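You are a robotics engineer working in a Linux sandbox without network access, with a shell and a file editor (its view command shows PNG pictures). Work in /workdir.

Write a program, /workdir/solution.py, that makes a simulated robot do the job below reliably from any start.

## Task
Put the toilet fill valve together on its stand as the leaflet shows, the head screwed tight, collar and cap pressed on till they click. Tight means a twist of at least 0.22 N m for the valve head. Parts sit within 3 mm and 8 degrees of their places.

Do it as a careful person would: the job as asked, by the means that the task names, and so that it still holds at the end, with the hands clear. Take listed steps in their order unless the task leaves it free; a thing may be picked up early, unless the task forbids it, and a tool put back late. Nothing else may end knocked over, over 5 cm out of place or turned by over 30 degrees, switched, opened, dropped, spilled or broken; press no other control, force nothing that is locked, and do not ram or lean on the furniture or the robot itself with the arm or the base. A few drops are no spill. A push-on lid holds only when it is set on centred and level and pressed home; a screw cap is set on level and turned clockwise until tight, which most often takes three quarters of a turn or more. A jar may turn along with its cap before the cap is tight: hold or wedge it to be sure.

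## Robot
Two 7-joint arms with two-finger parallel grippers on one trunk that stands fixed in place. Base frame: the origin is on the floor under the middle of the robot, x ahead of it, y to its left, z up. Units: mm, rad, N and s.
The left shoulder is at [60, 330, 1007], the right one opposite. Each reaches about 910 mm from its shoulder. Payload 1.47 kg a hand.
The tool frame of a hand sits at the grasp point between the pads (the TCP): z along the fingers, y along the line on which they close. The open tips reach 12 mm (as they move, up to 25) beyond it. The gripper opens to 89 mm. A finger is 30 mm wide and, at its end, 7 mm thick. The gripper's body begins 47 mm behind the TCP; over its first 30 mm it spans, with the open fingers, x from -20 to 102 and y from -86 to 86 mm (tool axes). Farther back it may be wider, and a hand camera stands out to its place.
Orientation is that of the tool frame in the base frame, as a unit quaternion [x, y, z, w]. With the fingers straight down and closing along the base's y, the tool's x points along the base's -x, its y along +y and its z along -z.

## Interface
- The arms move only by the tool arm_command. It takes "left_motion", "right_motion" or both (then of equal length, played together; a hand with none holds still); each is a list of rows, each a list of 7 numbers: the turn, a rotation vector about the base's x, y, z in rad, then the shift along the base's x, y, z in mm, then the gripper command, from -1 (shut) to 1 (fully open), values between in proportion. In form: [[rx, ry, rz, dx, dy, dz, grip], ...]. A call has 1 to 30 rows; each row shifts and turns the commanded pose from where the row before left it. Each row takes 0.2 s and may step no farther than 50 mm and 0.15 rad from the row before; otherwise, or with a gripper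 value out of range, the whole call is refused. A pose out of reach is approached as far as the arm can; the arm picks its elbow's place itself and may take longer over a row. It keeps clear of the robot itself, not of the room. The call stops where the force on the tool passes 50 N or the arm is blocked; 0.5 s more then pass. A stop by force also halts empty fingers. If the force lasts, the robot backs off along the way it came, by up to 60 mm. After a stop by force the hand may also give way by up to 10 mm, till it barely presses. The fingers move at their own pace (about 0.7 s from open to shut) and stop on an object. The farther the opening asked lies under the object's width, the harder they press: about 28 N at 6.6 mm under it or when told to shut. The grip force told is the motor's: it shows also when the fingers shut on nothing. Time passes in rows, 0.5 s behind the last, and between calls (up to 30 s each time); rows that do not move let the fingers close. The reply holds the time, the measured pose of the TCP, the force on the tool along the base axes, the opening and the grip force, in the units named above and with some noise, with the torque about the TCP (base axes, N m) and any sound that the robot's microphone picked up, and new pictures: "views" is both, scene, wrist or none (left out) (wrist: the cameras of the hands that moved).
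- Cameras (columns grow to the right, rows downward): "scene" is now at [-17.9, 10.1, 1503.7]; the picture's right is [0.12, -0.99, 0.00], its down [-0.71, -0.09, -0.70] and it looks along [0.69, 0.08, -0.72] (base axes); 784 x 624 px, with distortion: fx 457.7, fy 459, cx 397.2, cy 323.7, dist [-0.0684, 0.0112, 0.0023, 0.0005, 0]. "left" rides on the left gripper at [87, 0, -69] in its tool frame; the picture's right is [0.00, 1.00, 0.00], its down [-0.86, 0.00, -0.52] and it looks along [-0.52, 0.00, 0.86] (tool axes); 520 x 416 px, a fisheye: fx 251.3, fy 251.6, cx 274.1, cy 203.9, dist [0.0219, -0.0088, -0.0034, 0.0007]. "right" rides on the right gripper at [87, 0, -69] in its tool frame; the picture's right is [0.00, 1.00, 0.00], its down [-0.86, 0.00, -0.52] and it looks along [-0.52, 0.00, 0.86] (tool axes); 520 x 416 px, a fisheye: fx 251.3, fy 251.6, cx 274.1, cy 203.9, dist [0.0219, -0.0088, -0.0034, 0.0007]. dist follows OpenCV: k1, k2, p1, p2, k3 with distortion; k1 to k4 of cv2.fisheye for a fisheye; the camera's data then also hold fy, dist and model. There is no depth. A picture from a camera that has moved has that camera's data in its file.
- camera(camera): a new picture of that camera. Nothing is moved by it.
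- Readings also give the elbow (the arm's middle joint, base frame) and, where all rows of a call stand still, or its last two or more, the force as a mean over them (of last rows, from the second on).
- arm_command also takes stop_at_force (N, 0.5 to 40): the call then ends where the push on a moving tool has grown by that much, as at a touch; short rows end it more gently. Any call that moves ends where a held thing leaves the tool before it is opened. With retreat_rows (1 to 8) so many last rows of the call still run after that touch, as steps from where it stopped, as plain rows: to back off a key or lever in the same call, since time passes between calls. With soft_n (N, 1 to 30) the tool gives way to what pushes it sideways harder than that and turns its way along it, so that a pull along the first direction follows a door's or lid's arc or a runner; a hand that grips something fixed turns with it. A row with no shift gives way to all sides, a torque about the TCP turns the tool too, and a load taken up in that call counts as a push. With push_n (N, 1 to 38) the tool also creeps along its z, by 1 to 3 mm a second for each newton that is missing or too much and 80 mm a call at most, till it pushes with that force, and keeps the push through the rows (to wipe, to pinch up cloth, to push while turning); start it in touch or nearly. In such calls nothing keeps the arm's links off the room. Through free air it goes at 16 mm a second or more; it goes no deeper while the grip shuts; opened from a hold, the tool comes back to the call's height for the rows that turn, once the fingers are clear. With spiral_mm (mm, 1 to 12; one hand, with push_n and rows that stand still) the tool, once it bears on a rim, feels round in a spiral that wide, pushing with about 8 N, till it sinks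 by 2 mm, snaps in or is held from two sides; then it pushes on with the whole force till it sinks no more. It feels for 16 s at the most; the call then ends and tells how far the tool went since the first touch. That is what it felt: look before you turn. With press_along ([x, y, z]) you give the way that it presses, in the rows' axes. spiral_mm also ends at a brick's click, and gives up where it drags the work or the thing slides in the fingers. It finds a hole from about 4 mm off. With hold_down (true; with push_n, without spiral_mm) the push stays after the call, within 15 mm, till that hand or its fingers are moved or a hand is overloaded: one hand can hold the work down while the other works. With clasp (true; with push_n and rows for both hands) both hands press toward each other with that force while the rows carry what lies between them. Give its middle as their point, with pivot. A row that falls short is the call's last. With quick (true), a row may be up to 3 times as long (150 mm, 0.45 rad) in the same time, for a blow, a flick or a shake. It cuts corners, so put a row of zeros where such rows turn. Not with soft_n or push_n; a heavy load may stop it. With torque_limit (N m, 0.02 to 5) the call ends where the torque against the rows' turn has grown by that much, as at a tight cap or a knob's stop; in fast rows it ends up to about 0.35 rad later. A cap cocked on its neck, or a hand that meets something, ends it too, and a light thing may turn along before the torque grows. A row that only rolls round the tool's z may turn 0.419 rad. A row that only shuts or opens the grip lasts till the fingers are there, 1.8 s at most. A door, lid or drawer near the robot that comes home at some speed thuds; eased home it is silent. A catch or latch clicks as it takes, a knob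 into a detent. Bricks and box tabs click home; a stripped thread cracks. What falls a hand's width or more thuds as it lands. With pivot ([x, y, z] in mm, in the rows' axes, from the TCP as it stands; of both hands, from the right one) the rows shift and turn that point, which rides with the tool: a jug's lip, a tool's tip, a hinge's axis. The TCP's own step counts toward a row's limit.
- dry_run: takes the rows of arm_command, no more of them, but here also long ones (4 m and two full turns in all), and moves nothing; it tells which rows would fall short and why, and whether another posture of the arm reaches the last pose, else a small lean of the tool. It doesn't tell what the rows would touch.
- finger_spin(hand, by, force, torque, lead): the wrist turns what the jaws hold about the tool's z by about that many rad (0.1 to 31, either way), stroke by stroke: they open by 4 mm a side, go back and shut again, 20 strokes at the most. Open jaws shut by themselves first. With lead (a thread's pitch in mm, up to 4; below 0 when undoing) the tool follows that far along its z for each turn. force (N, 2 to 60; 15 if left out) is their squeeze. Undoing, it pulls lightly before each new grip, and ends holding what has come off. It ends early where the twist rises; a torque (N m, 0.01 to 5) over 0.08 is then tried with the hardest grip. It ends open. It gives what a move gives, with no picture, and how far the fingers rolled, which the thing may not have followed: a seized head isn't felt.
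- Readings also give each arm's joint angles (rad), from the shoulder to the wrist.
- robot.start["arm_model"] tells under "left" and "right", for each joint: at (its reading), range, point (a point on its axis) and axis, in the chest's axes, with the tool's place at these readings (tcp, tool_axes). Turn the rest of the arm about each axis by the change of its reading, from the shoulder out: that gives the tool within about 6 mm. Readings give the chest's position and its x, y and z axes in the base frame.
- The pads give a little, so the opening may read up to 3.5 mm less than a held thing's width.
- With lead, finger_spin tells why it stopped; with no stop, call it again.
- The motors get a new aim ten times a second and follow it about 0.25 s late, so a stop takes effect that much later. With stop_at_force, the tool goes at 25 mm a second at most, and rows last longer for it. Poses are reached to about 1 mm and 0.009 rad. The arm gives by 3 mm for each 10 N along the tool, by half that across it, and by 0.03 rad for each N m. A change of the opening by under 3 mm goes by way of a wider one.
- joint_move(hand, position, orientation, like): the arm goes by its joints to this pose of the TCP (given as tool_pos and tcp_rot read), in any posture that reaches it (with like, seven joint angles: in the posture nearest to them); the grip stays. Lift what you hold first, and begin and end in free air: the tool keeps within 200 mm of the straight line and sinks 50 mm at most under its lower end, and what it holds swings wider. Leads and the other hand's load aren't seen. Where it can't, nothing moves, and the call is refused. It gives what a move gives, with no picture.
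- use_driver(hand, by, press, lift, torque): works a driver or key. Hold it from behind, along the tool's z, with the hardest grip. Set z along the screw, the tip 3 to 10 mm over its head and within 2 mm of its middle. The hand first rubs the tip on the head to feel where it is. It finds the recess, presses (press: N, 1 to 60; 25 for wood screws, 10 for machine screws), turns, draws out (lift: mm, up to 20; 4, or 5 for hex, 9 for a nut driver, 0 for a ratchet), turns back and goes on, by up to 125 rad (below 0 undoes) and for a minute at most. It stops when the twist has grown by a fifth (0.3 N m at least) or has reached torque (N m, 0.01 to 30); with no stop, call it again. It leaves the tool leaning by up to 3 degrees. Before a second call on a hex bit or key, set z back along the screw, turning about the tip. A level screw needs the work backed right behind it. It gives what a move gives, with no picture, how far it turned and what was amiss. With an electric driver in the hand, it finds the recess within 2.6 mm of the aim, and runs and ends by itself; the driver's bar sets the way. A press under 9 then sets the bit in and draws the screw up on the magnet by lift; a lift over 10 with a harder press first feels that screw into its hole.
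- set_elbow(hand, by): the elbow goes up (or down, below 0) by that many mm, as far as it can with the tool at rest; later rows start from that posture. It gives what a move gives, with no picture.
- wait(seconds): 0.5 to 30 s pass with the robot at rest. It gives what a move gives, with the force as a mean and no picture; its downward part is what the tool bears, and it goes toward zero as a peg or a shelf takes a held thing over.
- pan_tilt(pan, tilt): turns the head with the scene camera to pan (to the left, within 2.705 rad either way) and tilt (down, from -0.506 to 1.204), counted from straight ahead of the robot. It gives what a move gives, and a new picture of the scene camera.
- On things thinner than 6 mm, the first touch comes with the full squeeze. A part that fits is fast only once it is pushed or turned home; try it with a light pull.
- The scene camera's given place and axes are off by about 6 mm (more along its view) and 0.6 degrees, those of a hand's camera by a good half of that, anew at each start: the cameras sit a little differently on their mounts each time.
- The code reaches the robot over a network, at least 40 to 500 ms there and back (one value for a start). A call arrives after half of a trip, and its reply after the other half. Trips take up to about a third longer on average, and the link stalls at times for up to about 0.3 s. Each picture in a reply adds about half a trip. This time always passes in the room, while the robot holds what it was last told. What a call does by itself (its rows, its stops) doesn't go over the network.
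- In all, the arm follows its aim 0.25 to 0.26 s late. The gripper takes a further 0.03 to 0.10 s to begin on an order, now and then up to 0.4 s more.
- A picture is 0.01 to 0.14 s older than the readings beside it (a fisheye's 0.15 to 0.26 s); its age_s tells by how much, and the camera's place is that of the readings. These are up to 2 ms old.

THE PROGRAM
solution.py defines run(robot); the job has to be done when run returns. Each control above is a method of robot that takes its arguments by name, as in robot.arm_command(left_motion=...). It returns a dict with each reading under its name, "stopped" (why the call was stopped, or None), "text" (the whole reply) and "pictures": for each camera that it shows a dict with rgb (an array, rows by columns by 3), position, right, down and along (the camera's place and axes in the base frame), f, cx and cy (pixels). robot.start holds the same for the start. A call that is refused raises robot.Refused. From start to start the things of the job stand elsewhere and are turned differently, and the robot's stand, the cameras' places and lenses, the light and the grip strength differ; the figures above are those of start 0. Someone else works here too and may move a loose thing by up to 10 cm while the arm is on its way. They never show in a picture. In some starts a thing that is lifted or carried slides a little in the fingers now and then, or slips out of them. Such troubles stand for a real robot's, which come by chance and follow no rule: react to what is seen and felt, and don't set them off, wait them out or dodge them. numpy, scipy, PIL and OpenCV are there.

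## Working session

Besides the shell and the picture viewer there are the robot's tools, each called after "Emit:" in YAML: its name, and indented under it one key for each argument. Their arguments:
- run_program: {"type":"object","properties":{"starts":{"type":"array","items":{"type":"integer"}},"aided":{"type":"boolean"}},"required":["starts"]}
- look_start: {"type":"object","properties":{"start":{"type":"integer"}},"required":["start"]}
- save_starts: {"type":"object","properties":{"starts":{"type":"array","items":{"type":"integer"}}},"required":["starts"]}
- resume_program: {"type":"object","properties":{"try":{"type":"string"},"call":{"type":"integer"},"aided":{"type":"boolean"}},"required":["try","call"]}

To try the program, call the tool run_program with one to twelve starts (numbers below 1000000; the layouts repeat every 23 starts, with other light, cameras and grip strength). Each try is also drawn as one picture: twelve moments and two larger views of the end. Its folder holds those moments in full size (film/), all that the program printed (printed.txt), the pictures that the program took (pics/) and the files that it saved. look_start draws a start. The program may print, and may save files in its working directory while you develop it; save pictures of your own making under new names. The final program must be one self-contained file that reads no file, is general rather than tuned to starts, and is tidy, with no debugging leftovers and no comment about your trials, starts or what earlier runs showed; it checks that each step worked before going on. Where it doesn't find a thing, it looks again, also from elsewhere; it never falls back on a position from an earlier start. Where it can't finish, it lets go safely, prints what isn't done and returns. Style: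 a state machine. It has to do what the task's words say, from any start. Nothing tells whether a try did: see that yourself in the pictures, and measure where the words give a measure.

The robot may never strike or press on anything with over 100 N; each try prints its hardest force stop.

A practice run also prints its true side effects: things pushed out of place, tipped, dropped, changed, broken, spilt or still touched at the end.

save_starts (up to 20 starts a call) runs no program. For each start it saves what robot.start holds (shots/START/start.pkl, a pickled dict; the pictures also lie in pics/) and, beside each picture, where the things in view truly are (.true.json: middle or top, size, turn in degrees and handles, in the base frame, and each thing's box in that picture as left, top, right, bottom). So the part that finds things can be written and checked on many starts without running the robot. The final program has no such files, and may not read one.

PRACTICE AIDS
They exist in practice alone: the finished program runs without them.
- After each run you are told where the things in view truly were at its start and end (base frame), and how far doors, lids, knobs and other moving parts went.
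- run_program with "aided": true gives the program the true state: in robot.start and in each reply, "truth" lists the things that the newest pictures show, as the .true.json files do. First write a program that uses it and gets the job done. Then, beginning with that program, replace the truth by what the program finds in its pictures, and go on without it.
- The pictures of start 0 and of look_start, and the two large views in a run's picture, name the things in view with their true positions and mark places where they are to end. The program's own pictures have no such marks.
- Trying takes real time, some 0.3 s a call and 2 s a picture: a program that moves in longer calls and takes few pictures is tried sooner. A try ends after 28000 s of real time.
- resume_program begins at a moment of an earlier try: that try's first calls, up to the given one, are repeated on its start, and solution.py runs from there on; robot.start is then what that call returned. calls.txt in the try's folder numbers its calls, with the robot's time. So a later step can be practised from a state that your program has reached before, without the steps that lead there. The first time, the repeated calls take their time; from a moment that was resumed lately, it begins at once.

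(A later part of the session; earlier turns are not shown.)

View /workdir/m.png

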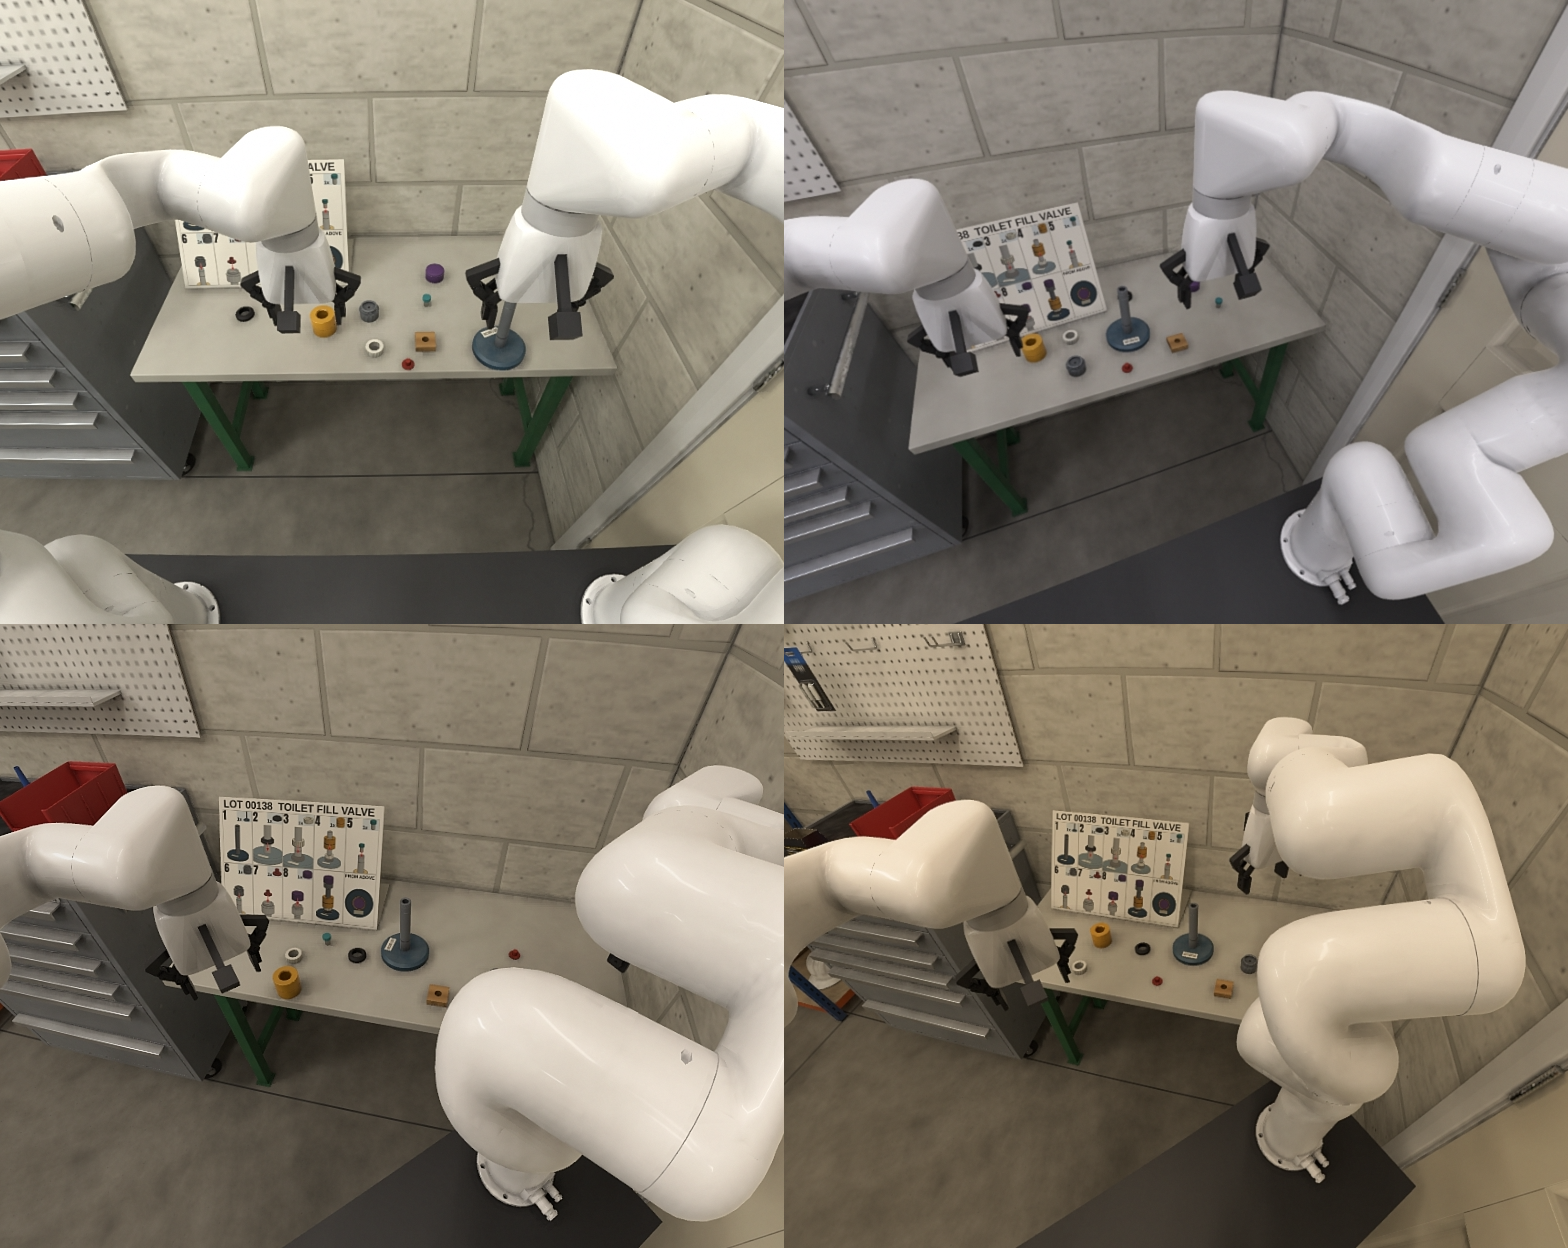

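View /workdir/m2.png

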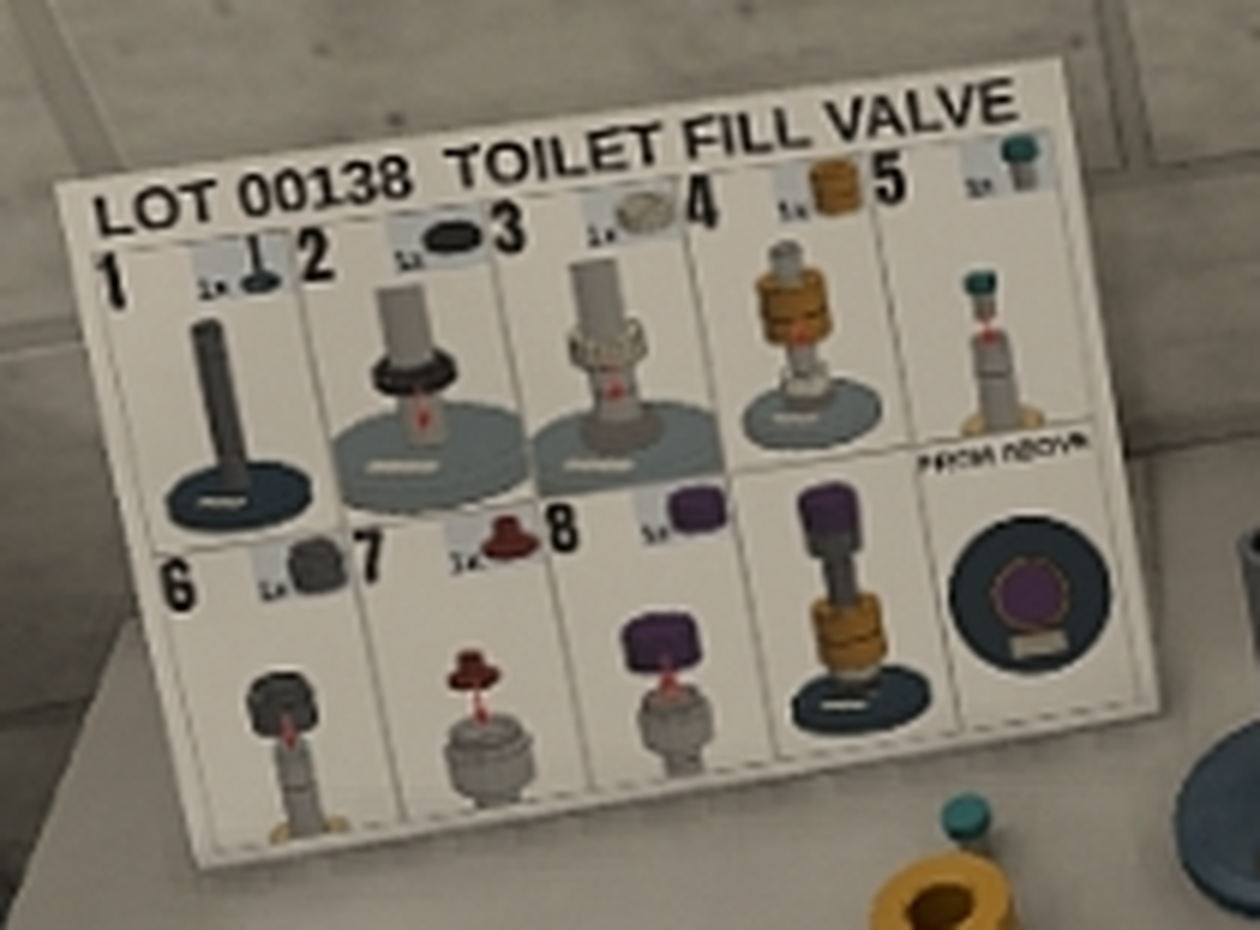

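```bash
cd /workdir; cat > lib.py <<'EOF'
import numpy as np, cv2, pickle
from scipy.spatial.transform import Rotation as Rot
def orient(az, tilt, cam_up=False):
    """tool pointing down, tilted by tilt toward azimuth az; camera under (toward the robot) unless cam_up"""
    R = Rot.from_euler('z', az).as_matrix() @ Rot.from_euler('y', -tilt).as_matrix() @ np.diag([-1., 1, -1])
    if cam_up: R = R @ np.diag([-1., -1, 1])
    return R
class Arm:
    def __init__(s, robot, side):
        s.r, s.side, s.last, s.g = robot, side, robot.start, 1.0
    @property
    def p(s): return np.array(s.last[s.side+'_tool_pos'])
    @property
    def R(s): return Rot.from_quat(s.last[s.side+'_tcp_rot']).as_matrix()
    @property
    def w(s): return s.last[s.side+'_grip_width']
    def rows(s, p, R, step=40, ang=0.13):
        d = np.array(p, float) - s.p
        w = Rot.from_matrix(R @ s.R.T).as_rotvec() if R is not None else np.zeros(3)
        n = int(max(1, np.ceil(np.linalg.norm(d)/step), np.ceil(np.linalg.norm(w)/ang)))
        return [[*(w/n), *(d/n), s.g] for _ in range(n)]
    def cmd(s, rows, show=True, **kw):
        rows=[[float(x) for x in r] for r in rows]
        for i in range(0, len(rows), 30):
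            s.last = s.r.arm_command(**{s.side+'_motion': rows[i:i+30]}, **kw)
            if s.last['stopped']: break
        if show: s.show()
        return s.last
    def show(s):
        L=s.last
        print(f"t={L['time']} {s.side} p={L[s.side+'_tool_pos']} q={L[s.side+'_tcp_rot']} F={L[s.side+'_force']} T={L[s.side+'_wrist_torque']} w={s.w} gf={L[s.side+'_gripper_force']} j={L[s.side+'_joint angles']} stop={L['stopped']}", {k:v for k,v in L.items() if 'sound' in k})
    def go(s, p, R=None, step=40, ang=0.13, **kw):
        return s.cmd(s.rows(p, R, step, ang), **kw)
    def grip(s, g, n=1, **kw):
        s.g = g
        return s.cmd([[0]*6+[g]]*n, **kw)
    def pic(s):
        r = s.r.camera(camera=s.side)
        return r['pictures'][s.side]
CAM=np.array([87.,0,-69]); AX=np.array([-0.5179,0,0.8554])
def view_pose(target, R, dist):
    return np.array(target,float) - R@(CAM+AX*dist)
EOF
cat > solution.py <<'EOF'
import sys; sys.path.insert(0,'/workdir')
from lib import *
def run(robot):
    L=Arm(robot,'left'); Rr=Arm(robot,'right')
    print(robot.start.keys())
    print(robot.start.get('truth'))
    for y in (330,230,130):
      for z in (1010,900):
        r=L.go([740 if z>950 else 700,y,z],orient(0,0.75),views='wrist')
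    print(r['text']); print(r.keys())
    L.go([560,300,1000],orient(0,0.3))
    r=robot.dry_run(left_motion=[[0,0,0,500,0,0,1]]); print(r)
    for name,p in dict(washer=(650,237,747),cup=(656,120,770),filter=(726,113,755)).items():
        R=orient(-0.3,0.3)
        L.go(np.array(p)+[0,0,130],R)
        L.go(np.array(p)+[0,0,55],R,views='wrist')
        L.go(np.array(p)+[0,0,130],R)
    L.go([450,300,1050],orient(0,0))
    for name,p in dict(collar=(601,-47,748),holder=(595,-115,750),head=(602,-204,757),seal=(574,-297,750),cap=(755,-189,754)).items():
        R=orient(0.2,0.3)
        Rr.go(np.array(p)+[0,0,130],R)
        Rr.go(np.array(p)+[0,0,45],R,views='wrist')
        Rr.go(np.array(p)+[0,0,130],R)
    Rr.go([650,-100,1000],orient(0.4,0.4))
    Rr.go([708,-30,950],orient(0.4,0.4),views='wrist')
    Rr.go([640,-60,950],orient(0.4,0.4))
    Rr.go([640,-60,870],orient(0.4,0.6),views='both')
EOF
```

```text
(no output)
```

Emit:
run_program:
  starts: [3]
  aided: true

```text
start 3: the program ran to its end; ended at 67 s after 37 calls; force stops 0; side effects: none; picture: runs/004_start3/film.png
truly, at the start (base frame, mm): valve stand middle [708.0, -30.0, 822.0], turned -95.0 degrees; cone washer middle [650.0, 237.0, 747.0], turned -116.0 degrees; float cup middle [656.0, 120.0, 765.0], turned 4.0 degrees; inlet filter middle [726.0, 113.0, 755.0], turned 4.0 degrees; valve seal middle [574.0, -297.0, 749.0], turned -77.0 degrees; lock collar middle [601.0, -47.0, 748.0], turned -86.0 degrees; valve head middle [602.0, -204.0, 757.0], turned -138.0 degrees; valve cap middle [755.0, -189.0, 754.0], turned 174.0 degrees; filter holder middle [595.0, -115.0, 748.0], turned -90.0 degrees
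truly, at the end (base frame, mm): valve stand middle [708.0, -30.0, 822.0], turned -95.0 degrees; cone washer middle [650.0, 237.0, 747.0], turned -116.0 degrees; float cup middle [656.0, 120.0, 765.0], turned 4.0 degrees; inlet filter middle [726.0, 113.0, 755.0], turned 4.0 degrees; valve seal middle [605.0, -373.0, 749.0], turned -78.0 degrees; lock collar middle [601.0, -47.0, 748.0], turned -86.0 degrees; valve head middle [602.0, -204.0, 757.0], turned -138.0 degrees; valve cap middle [755.0, -189.0, 754.0], turned 174.0 degrees; filter holder middle [595.0, -115.0, 748.0], turned -90.0 degrees; leaflet middle [889.0, 236.0, 873.0], turned -91.0 degrees
None {}
t=44.4 right p=[602.5, -201.8, 886.8] q=[-0.098, 0.984, 0.015, 0.148] F=[0.2, -0.3, -0.6] T=[-0.01, 0.03, 0.03] w=88.7 gf=0.1 j=[0.152, 0.209, 0.084, 2.129, -0.058, 0.504, -3.063] stop=None {}
t=45.8 right p=[601.5, -203.0, 802.6] q=[-0.098, 0.984, 0.014, 0.149] F=[0.5, 0.0, -0.6] T=[0.01, -0.01, -0.03] w=88.7 gf=0.0 j=[0.033, 0.389, 0.185, 2.173, -0.243, 0.293, -2.923] stop=None {}
t=48.0 right p=[602.7, -205.4, 886.1] q=[-0.098, 0.984, 0.015, 0.148] F=[0.5, -0.4, 0.4] T=[-0.01, 0.02, 0.01] w=88.7 gf=0.1 j=[-0.106, 0.222, 0.34, 2.133, -0.162, 0.506, -2.995] stop=None {}
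t=50.2 right p=[573.2, -296.8, 879.5] q=[-0.098, 0.984, 0.015, 0.148] F=[0.0, -0.7, 0.4] T=[0.04, 0.02, 0.0] w=88.7 gf=0.0 j=[-1.056, 0.227, 1.11, 2.292, -0.332, 0.473, -3.051] stop=None {}
t=52.3 right p=[574.9, -298.3, 796.5] q=[-0.102, 0.983, 0.014, 0.151] F=[0.1, 0.2, -0.2] T=[-0.03, 0.0, 0.0] w=88.7 gf=0.0 j=[-0.813, 0.457, 0.803, 2.281, -0.799, 0.326, -2.724] stop=None {}
t=54.0 right p=[573.7, -296.6, 878.6] q=[-0.099, 0.984, 0.015, 0.148] F=[0.2, 0.8, 0.5] T=[0.0, 0.0, 0.04] w=88.7 gf=0.0 j=[-1.213, 0.365, 1.278, 2.269, -0.593, 0.532, -2.869] stop=None {}
t=56.9 right p=[754.7, -189.3, 883.6] q=[-0.094, 0.984, 0.017, 0.15] F=[0.0, 0.4, 0.2] T=[0.0, -0.01, -0.02] w=88.7 gf=0.0 j=[-0.36, 0.878, 0.84, 1.358, -0.785, 0.911, -2.733] stop=None {}
t=59.0 right p=[755.0, -189.8, 798.4] q=[-0.099, 0.984, 0.014, 0.149] F=[-0.3, 0.0, -0.6] T=[-0.04, 0.03, 0.02] w=88.7 gf=0.0 j=[-0.319, 0.988, 0.745, 1.388, -0.867, 0.768, -2.686] stop=None {}
t=60.7 right p=[754.5, -187.5, 885.8] q=[-0.1, 0.984, 0.014, 0.149] F=[-0.3, 0.8, -0.7] T=[-0.01, -0.04, 0.02] w=88.7 gf=0.0 j=[-0.344, 0.869, 0.822, 1.351, -0.77, 0.916, -2.749] stop=None {}
t=62.7 right p=[649.7, -100.5, 1000.0] q=[-0.196, 0.961, 0.04, 0.193] F=[-0.1, -0.2, 0.0] T=[-0.02, 0.03, -0.04] w=88.7 gf=0.0 j=[-0.588, 0.517, 1.152, 1.73, -0.646, 0.85, -2.779] stop=None {}
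t=64.2 right p=[707.8, -29.1, 948.9] q=[-0.197, 0.961, 0.04, 0.191] F=[-0.2, 0.6, -0.1] T=[0.02, 0.0, -0.02] w=88.7 gf=0.1 j=[-0.182, 0.798, 0.922, 1.372, -0.81, 0.918, -2.693] stop=None {}
t=65.6 right p=[641.5, -61.1, 949.9] q=[-0.192, 0.96, 0.039, 0.202] F=[-0.5, 0.3, 0.1] T=[-0.04, -0.02, -0.01] w=88.7 gf=0.1 j=[-0.436, 0.559, 1.031, 1.78, -0.759, 0.738, -2.623] stop=None {}
t=66.8 right p=[639.9, -59.2, 871.9] q=[-0.192, 0.936, 0.058, 0.288] F=[-1.2, -0.1, 0.6] T=[-0.01, 0.01, -0.05] w=88.7 gf=0.0 j=[-0.302, 0.569, 0.745, 1.951, -1.162, 0.309, -2.251] stop=None {}
```

```bash
cd /workdir; ls runs/004_start3 runs/004_start3/pics runs/004_start3/film; head -c 7000 runs/004_start3/printed.txt | cut -c1-900; head -20 runs/004_start3/calls.txt | cut -c1-200
```

```text
runs/004_start3:
calls.txt
film
film.png
pics
printed.txt
solution.py

runs/004_start3/film:
00_0s.png
01_5s.png
02_12s.png
03_24s.png
04_29s.png
05_35s.png
06_41s.png
07_46s.png
08_52s.png
09_64s.png
10_67s.png
11_67s.png

runs/004_start3/pics:
000_left.json
000_left.png
000_right.json
000_right.png
000_scene.json
000_scene.png
001_left.json
001_left.png
002_left.json
002_left.png
004_left.json
004_left.png
005_left.json
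005_left.png
006_left.json
006_left.png
008_left.json
008_left.png
013_left.json
013_left.png
016_left.json
016_left.png
020_left.json
020_left.png
026_right.json
026_right.png
029_right.json
029_right.png
033_right.json
033_right.png
037_right.json
037_right.png
041_right.json
041_right.png
045_right.json
045_right.png
048_right.json
048_right.png
048_scene.json
048_scene.png
dict_keys(['stopped', 'text', 'time', 'left_tool_pos', 'left_tcp_rot', 'left_force', 'left_wrist_torque', 'left_grip_width', 'left_gripper_force', 'left_joint angles', 'left_elbow', 'right_tool_pos', 'right_tcp_rot', 'right_force', 'right_wrist_torque', 'right_grip_width', 'right_gripper_force', 'right_joint angles', 'right_elbow', 'chest position', 'chest axes', 'head pan, tilt', 'truth', 'pictures', 'arm_model'])
[{'name': 'valve stand', 'centre': [708.0, -30.0, 822.0], 'size': [116.0, 116.0, 165.0], 'yaw': -95.0, 'tilt': 0, 'foot_top_z': [740.0, 905.0]}, {'name': 'cone washer', 'centre': [650.0, 237.0, 747.0], 'size': [44.0, 44.0, 14.0], 'yaw': -116.0, 'tilt': 0, 'foot_top_z': [740.0, 754.0]}, {'name': 'float cup', 'centre': [656.0, 120.0, 765.0], 'size': [55.0, 55.0, 50.0], 'yaw': 4.0, 'tilt': 0, 'foot_top_z': [740.0, 790.0]}, {'name': 'inlet filter', 'centre': [726.0, 113.0, 755.0], 'size': [21.0, 21.0, 29.0], 'yaw': 4.0, 'tilt': 0, 'foot_top_z': [740.0, 769.0]}, {'name': 'valve seal', 'centre': [574.0, -297.0, 749.0], 'size': [28.0, 28.0, 17.0], 'yaw': -77.0, 'tilt': 0, 'foot_top_z': [740.0, 757.0]}, {'name': 'lock collar', 'centre': [601.0, -47.0, 748.0], 'size': [40.0, 40.0, 16.0], 'yaw': -86.0, 'tilt': 0, 'foot_top_z': [740.0, 756.0]}, {'name': 'valve head', 'centre': [602.0, -204.0, 757.0
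t=3.8 left p=[741.2, 331.9, 1010.0] q=[0.002, 0.93, -0.001, 0.366] F=[0.7, -0.4, 0.5] T=[0.02, 0.01, 0.01] w=88.6 gf=0.1 j=[0.082, 0.286, -0.086, 1.901, 0.098, 0.204, 3.061] stop=None {}
t=5.4 left p=[700.5, 329.3, 901.1] q=[-0.002, 0.93, 0.002, 0.368] F=[-0.4, -0.7, -0.4] T=[-0.04, -0.02, -0.02] w=88.6 gf=0.0 j=[0.091, 0.372, 0.0, 2.119, 0.578, -0.12, 2.635] stop=None {}
t=7.9 left p=[738.2, 229.8, 1008.5] q=[-0.001, 0.931, -0.001, 0.365] F=[0.3, 0.6, -0.1] T=[0.0, -0.02, -0.04] w=88.6 gf=0.1 j=[0.997, 0.48, -0.911, 1.834, 0.641, 0.304, 2.885] stop=None {}
t=10.2 left p=[700.3, 229.6, 899.6] q=[-0.001, 0.931, -0.001, 0.365] F=[0.0, 0.5, 0.6] T=[-0.01, 0.01, -0.01] w=88.6 gf=0.0 j=[0.766, 0.482, -0.518, 2.028, 0.895, -0.033, 2.623] stop=None {}
t=12.0 left p=[740.3, 129.6, 1009.8] q=[-0.001, 0.931, 0.003, 0.366] F=[0.5, -0.1, -0.2] T=[-0.03, 0.0, 0.0] w=88.6 gf=0.0 j=[1.248, 0.749, -1.148, 1.677, 0.834, 0.463, 2.985] stop=None {}
t=13.7 left p=[699.4, 130.0, 901.5] q=[0.004, 0.93, 0.001, 0.366] F=[-0.2, 0.2, 0.1] T=[-0.01, -0.01, -0.04] w=88.6 gf=0.0 j=[1.216, 0.724, -0.901, 1.901, 1.035, 0.143, 2.794] stop=None {}
time: 13.7
left_tool_pos: [699.4, 130.0, 901.5]
left_tcp_rot: [0.004, 0.93, 0.001, 0.366]
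left_force: [-0.2, 0.2, 0.1]
left_wrist_torque: [-0.01, -0.01, -0.04]
left_grip_width: 88.6
left_gripper_force: 0.0
left_joint angles: [1.216, 0.724, -0.901, 1.901, 1.035, 0.143, 2.794]
left_elbow: [176.7, 139.0, 1206.8]
right_tool_pos: [372.9, -273.8, 1082.5]
right_tcp_rot: [0.0, 1.0, 0.0, 0.0]
right_force: [0.2, -0.2, 0.4]
right_wrist_torque: [0.01, -0.01, -0.01]
right_grip_width: 88.7
right_gripper_force: 0.1
right_joint angles: [0.677, -0.592, -0.356, 2.204, -0.195, 1.499, -2.751]
right_elbow: [-23.9, -417.9, 1278.1]
left joints allow a turn about the tool's z of: [6.283, -0.349]
chest position: [0.1, 0.3, 1007.0]
chest axes: [[1.0, 0.0, 0.0], [0.0, 1.0, 0.0], [0.0, 0.0, 1.0]]
head pan, tilt: [-0.258, 0.639]
dict_keys(['stopped', 'text', 'time', 'left_tool_pos', 'left_tcp_rot', 'left_force', 'left_wrist_torque', 'left_grip_width', 'left_gripper_force', 'left_joint angles', 'left_elbow', 'right_tool_pos', 'right_tcp_rot', 'right_force', 'right_wrist_torque', 'right_grip_width', 'right_gripper_force', 'right_joint angles', 'right_elbow', "left joints allow a turn about the tool's z of", 'chest position', 'chest axes', 'head pan, tilt', 'truth', 'pictures'])
t=16.0 left p=[561.0, 300.8, 999.4] q=[-0.001, 0.988, -0.006, 0.154] F=[-0.2, 0.7, 0.7] T=[-0.02, 0.0, 0.01] w=88.6 gf=0.1 j=[1.806, 0.473, -1.894, 2.152, 0.616, 0.908, 2.763] stop=None {}
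{'stopped': None, 'text': 'left hand would fall short: row 1 (row 1: joint 7 at its end (1 is at the shoulder); short by 238.0 mm and 0.0 rad; no clear posture reaches the last pose from here)', 'left hand would fall short': 'row 1 (row 1: joint 7 at its end (1 is at the shoulder); short by 238.0 mm and 0.0 rad; no clear posture reaches the last pose from here)', 'truth': [{'name': 'valve stand', 'centre': [708.0, -30.0, 822.0], 'size': [116.0, 116.0, 165.0], 'yaw': -95.0, 'tilt': 0, 'foot_top_z': [740.0, 905.0]}, {'name': 'cone washer', 'centre': [650.0, 237.0, 747.0], 'size': [44.0, 44.0, 14.0], 'yaw': -116.0, 'tilt': 0, 'foot_top_z': [740.0, 754.0]}, {'name': 'float cup', 'centre': [656.0, 120.0, 765.0], 'size': [55.0, 55.0, 50.0], 'yaw': 4.0, 'tilt': 0, 'foot_top_z': [740.0, 790.0]}, {'name': 'inlet filter', 'centre': [726.0, 113.0, 755.0], 'size': [21.0, 21.0, 29.0], 'yaw': 4.0, 'ti
t=18.2 left p=[649.9, 236.6, 877.1] q=[0.146, 0.978, -0.02, 0.146] F=[-0.2, 0.1, -0.3] T=[-0.02, -0.02, 0.01] w=88.6 gf=0.1 j=[1.033, 0.583, -0.997, 1.915, 0.813, 0.726, 2.457] stop=None {}
t=19.4 left p=[649.6, 237.1, 801.8] q=[0.148, 0.978, -0.02, 0.147] F=[0.7, 0.7, 0.6] T=[-0.02, 0.03, -0.03] w=88.6 gf=0.2 j=[0.916, 0.695, -0.827, 1.93, 0.979, 0.597, 2.334] stop=None {}
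t=20.9 left p=[649.4, 237.5, 876.5] q=[0.146, 0.978, -0.024, 0.149] F=[0.9, 0.0, -0.1] T=[0.0, 0.03, -0.04] w=88.6 gf=0.0 j=[1.016, 0.564, -0.972, 1.927, 0.81, 0.707, 2.45] stop=None {}
t=22.5 left p=[657.2, 119.4, 899.9] q=[0.149, 0.978, -0.02, 0.145] F=[0.2, -0.5, -0.1] T=[-0.02, -0.04, -0.01] w=88.6 gf=0.0 j=[1.157, 0.665, -0.99, 1.74, 0.754, 0.808, 2.719] stop=None {}
t=23.8 left p=[657.1, 119.6, 825.0] q=[0.149, 0.977, -0.022, 0.151] F=[-0.9, -0.3, -0.3] T=[0.02, 0.02, 0.02] w=88.6 gf=0.0 j=[1.08, 0.754, -0.855, 1.787, 0.885, 
1 3.8 s arm_command
2 5.4 s arm_command
3 7.9 s arm_command
4 10.2 s arm_command
5 12.0 s arm_command
6 13.7 s arm_command
7 16.0 s arm_command
8 16.3 s dry_run
9 18.2 s arm_command
10 19.4 s arm_command
11 20.9 s arm_command
12 22.5 s arm_command
13 23.8 s arm_command
14 25.1 s arm_command
15 26.3 s arm_command
16 27.6 s arm_command
17 29.1 s arm_command
18 32.0 s arm_command
19 34.8 s arm_command
20 36.3 s arm_command
```

View /workdir/runs/004_start3/film.png

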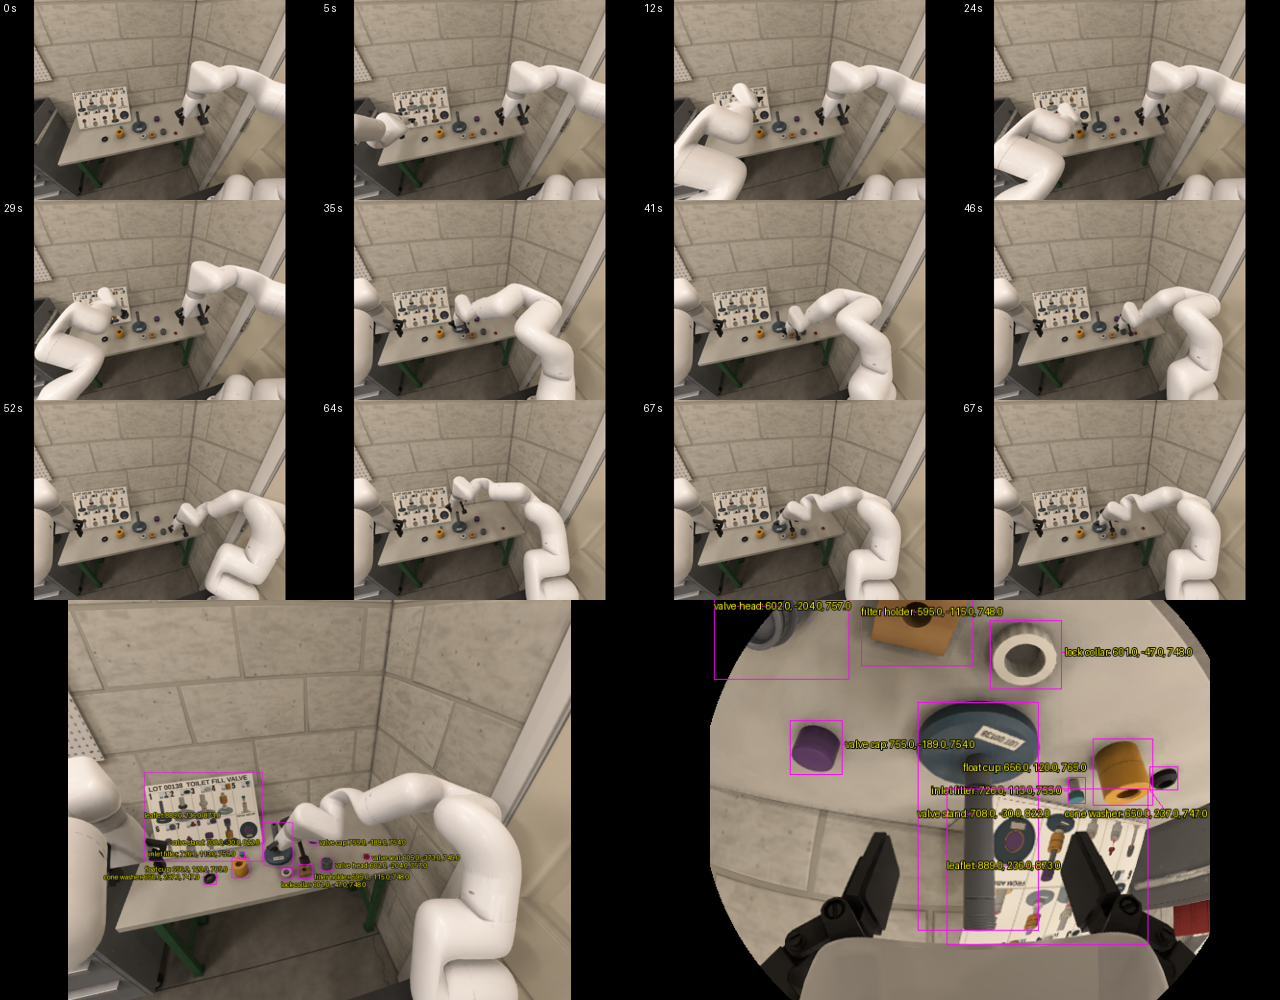

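```bash
cd /workdir; cat > mont.py <<'EOF'
import sys
from PIL import Image
def mont(files,out,cols=3,scale=1,rot=False,crop=None):
    ims=[Image.open(f).convert('RGB') for f in files]
    if crop: ims=[i.crop(crop) for i in ims]
    if rot: ims=[i.rotate(180) for i in ims]
    ims=[i.resize((int(i.width*scale),int(i.height*scale)),Image.LANCZOS) for i in ims]
    w=max(i.width for i in ims);h=max(i.height for i in ims)
    W=Image.new('RGB',(w*cols,h*((len(ims)+cols-1)//cols)))
    for k,i in enumerate(ims): W.paste(i,((k%cols)*w,(k//cols)*h))
    W.save(out)
EOF
python3 -c "
from mont import *
d='runs/004_start3/pics/'
mont([d+f'{i:03d}_left.png' for i in (1,4,6,2,5,8)],'m.png',3,1.3,True,(60,0,480,340))
mont([d+f'{i:03d}_left.png' for i in (13,16,20)]+[d+f'{i:03d}_right.png' for i in (26,29,33,37,41,45)],'m2.png',3,2,True,(150,110,400,340))
"
```

```text
(no output)
```

View /workdir/m.png

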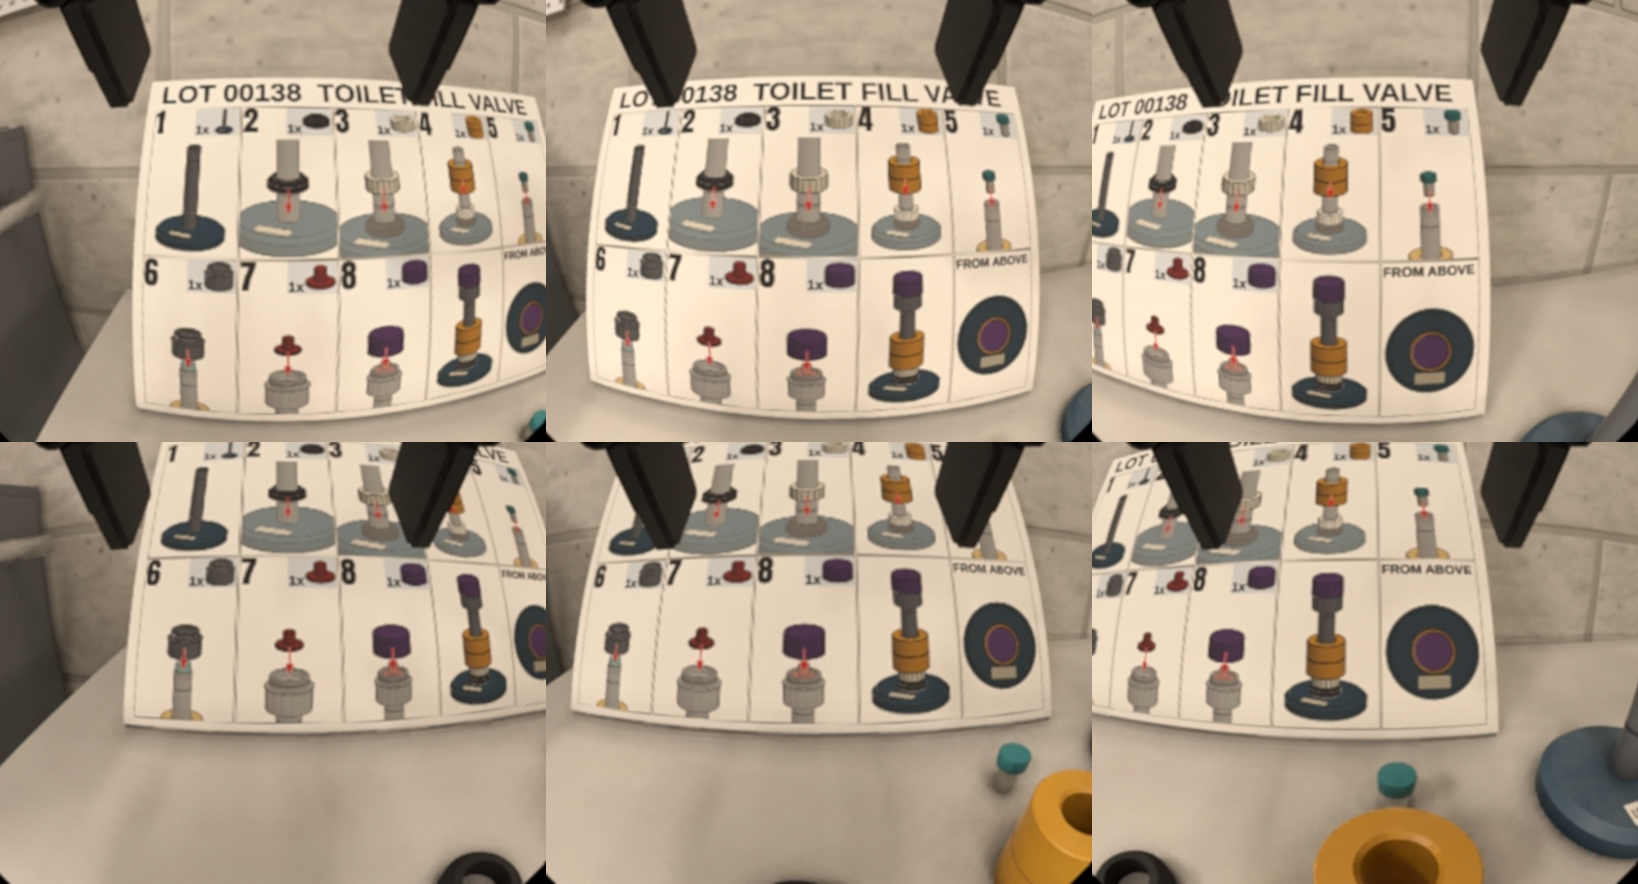

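View /workdir/m2.png

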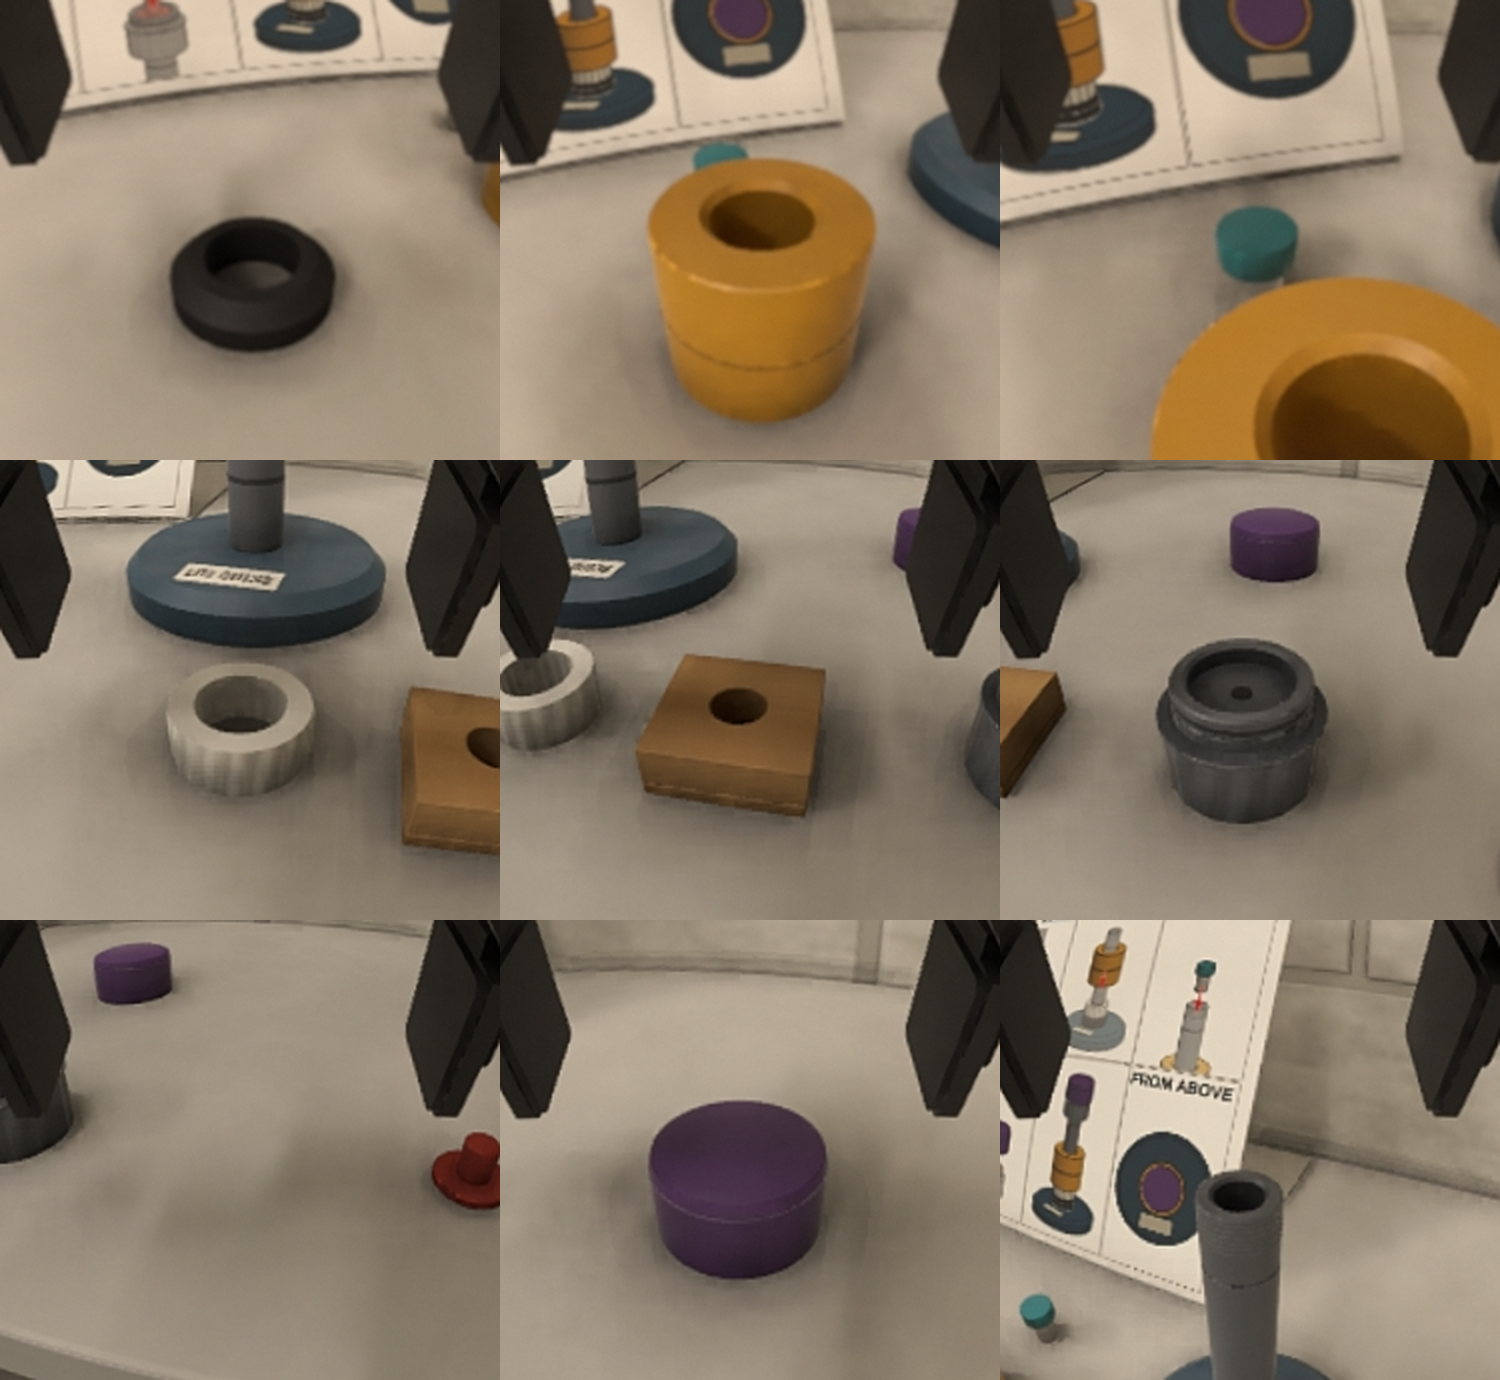

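```bash
cd /workdir; cat > cam.py <<'EOF'
import numpy as np, json, cv2
def load(path):
    d=json.load(open(path.replace('.png','.json')))
    d={k:(np.array(v) if isinstance(v,list) else v) for k,v in d.items()}
    d['rgb']=cv2.imread(path)[:,:,::-1].copy()
    return d
def project(c,P):
    P=np.asarray(P,float)-c['position']
    x,y,z=P@c['right'],P@c['down'],P@c['along']
    k=c['dist']
    if c['model']=='fisheye':
        r=np.hypot(x,y); t=np.arctan2(r,z); t2=t*t
        s=t*(1+t2*(k[0]+t2*(k[1]+t2*(k[2]+t2*k[3]))))/np.maximum(r,1e-9)
        u,v=x*s,y*s
    else:
        x,y=x/z,y/z; r2=x*x+y*y; s=1+r2*(k[0]+r2*(k[1]+r2*k[4]))
        u=x*s+2*k[2]*x*y+k[3]*(r2+2*x*x); v=y*s+k[2]*(r2+2*y*y)+2*k[3]*x*y
    return np.stack([c['f']*u+c['cx'],c['fy']*v+c['cy']],-1)
def circle(c,r,n=72):
    a=np.linspace(0,2*np.pi,n,endpoint=False)
    return np.array(c,float)+np.stack([r*np.cos(a),r*np.sin(a),0*a],-1)
EOF
python3 -c "
from cam import *
from mont import *
d='runs/004_start3/pics/'
for f in ['045_right','048_right','026_right','033_right']:
    print(json.load(open(d+f+'.json')))
import PIL.Image as I
ims=[]
def z(f,box,s=6):
    im=I.open(d+f+'.png').crop(box).rotate(180)
    a=(np.array(im)/255.)**0.6*255
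    return I.fromarray(a.astype('uint8')).resize((im.width*s,im.height*s),I.BICUBIC)
W=I.new('RGB',(1800,1200))
W.paste(z('045_right',(230,110,330,230),5),(0,0))
W.paste(z('033_right',(230,150,330,260),5),(500,0))
W.paste(z('013_left',(225,150,325,250),6),(1000,0))
W.paste(z('048_right',(200,100,340,340),2),(0,650))
W.paste(z('026_right',(230,160,330,260),6),(400,600))
W.paste(z('041_right',(230,150,330,260),5),(1000,600))
W.save('m.png')
"
```

```text
{'position': [610.5, -70.9, 979.5], 'right': [-0.394, 0.9191, 0.0028], 'down': [0.5453, 0.2312, 0.8057], 'along': [0.7399, 0.319, -0.5923], 'f': 251.3, 'cx': 274.1, 'cy': 203.9, 'fy': 251.6, 'dist': [0.0219, -0.0088, -0.0034, 0.0007], 'model': 'fisheye', 'age_s': 0.215}
{'position': [538.7, -102.0, 880.6], 'right': [-0.3932, 0.9195, -0.0008], 'down': [0.383, 0.1646, 0.9089], 'along': [0.8359, 0.3571, -0.4168], 'f': 251.3, 'cx': 274.1, 'cy': 203.9, 'fy': 251.6, 'dist': [0.0219, -0.0088, -0.0034, 0.0007], 'model': 'fisheye', 'age_s': 0.211}
{'position': [499.2, -67.7, 833.0], 'right': [-0.2008, 0.9796, 0.001], 'down': [0.6516, 0.1328, 0.7468], 'along': [0.7315, 0.1506, -0.665], 'f': 251.3, 'cx': 274.1, 'cy': 203.9, 'fy': 251.6, 'dist': [0.0219, -0.0088, -0.0034, 0.0007], 'model': 'fisheye', 'age_s': 0.209}
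{'position': [500.8, -223.0, 843.1], 'right': [-0.198, 0.9802, -0.0011], 'down': [0.6516, 0.1325, 0.7468], 'along': [0.7322, 0.1472, -0.6649], 'f': 251.3, 'cx': 274.1, 'cy': 203.9, 'fy': 251.6, 'dist': [0.0219, -0.0088, -0.0034, 0.0007], 'model': 'fisheye', 'age_s': 0.215}
```

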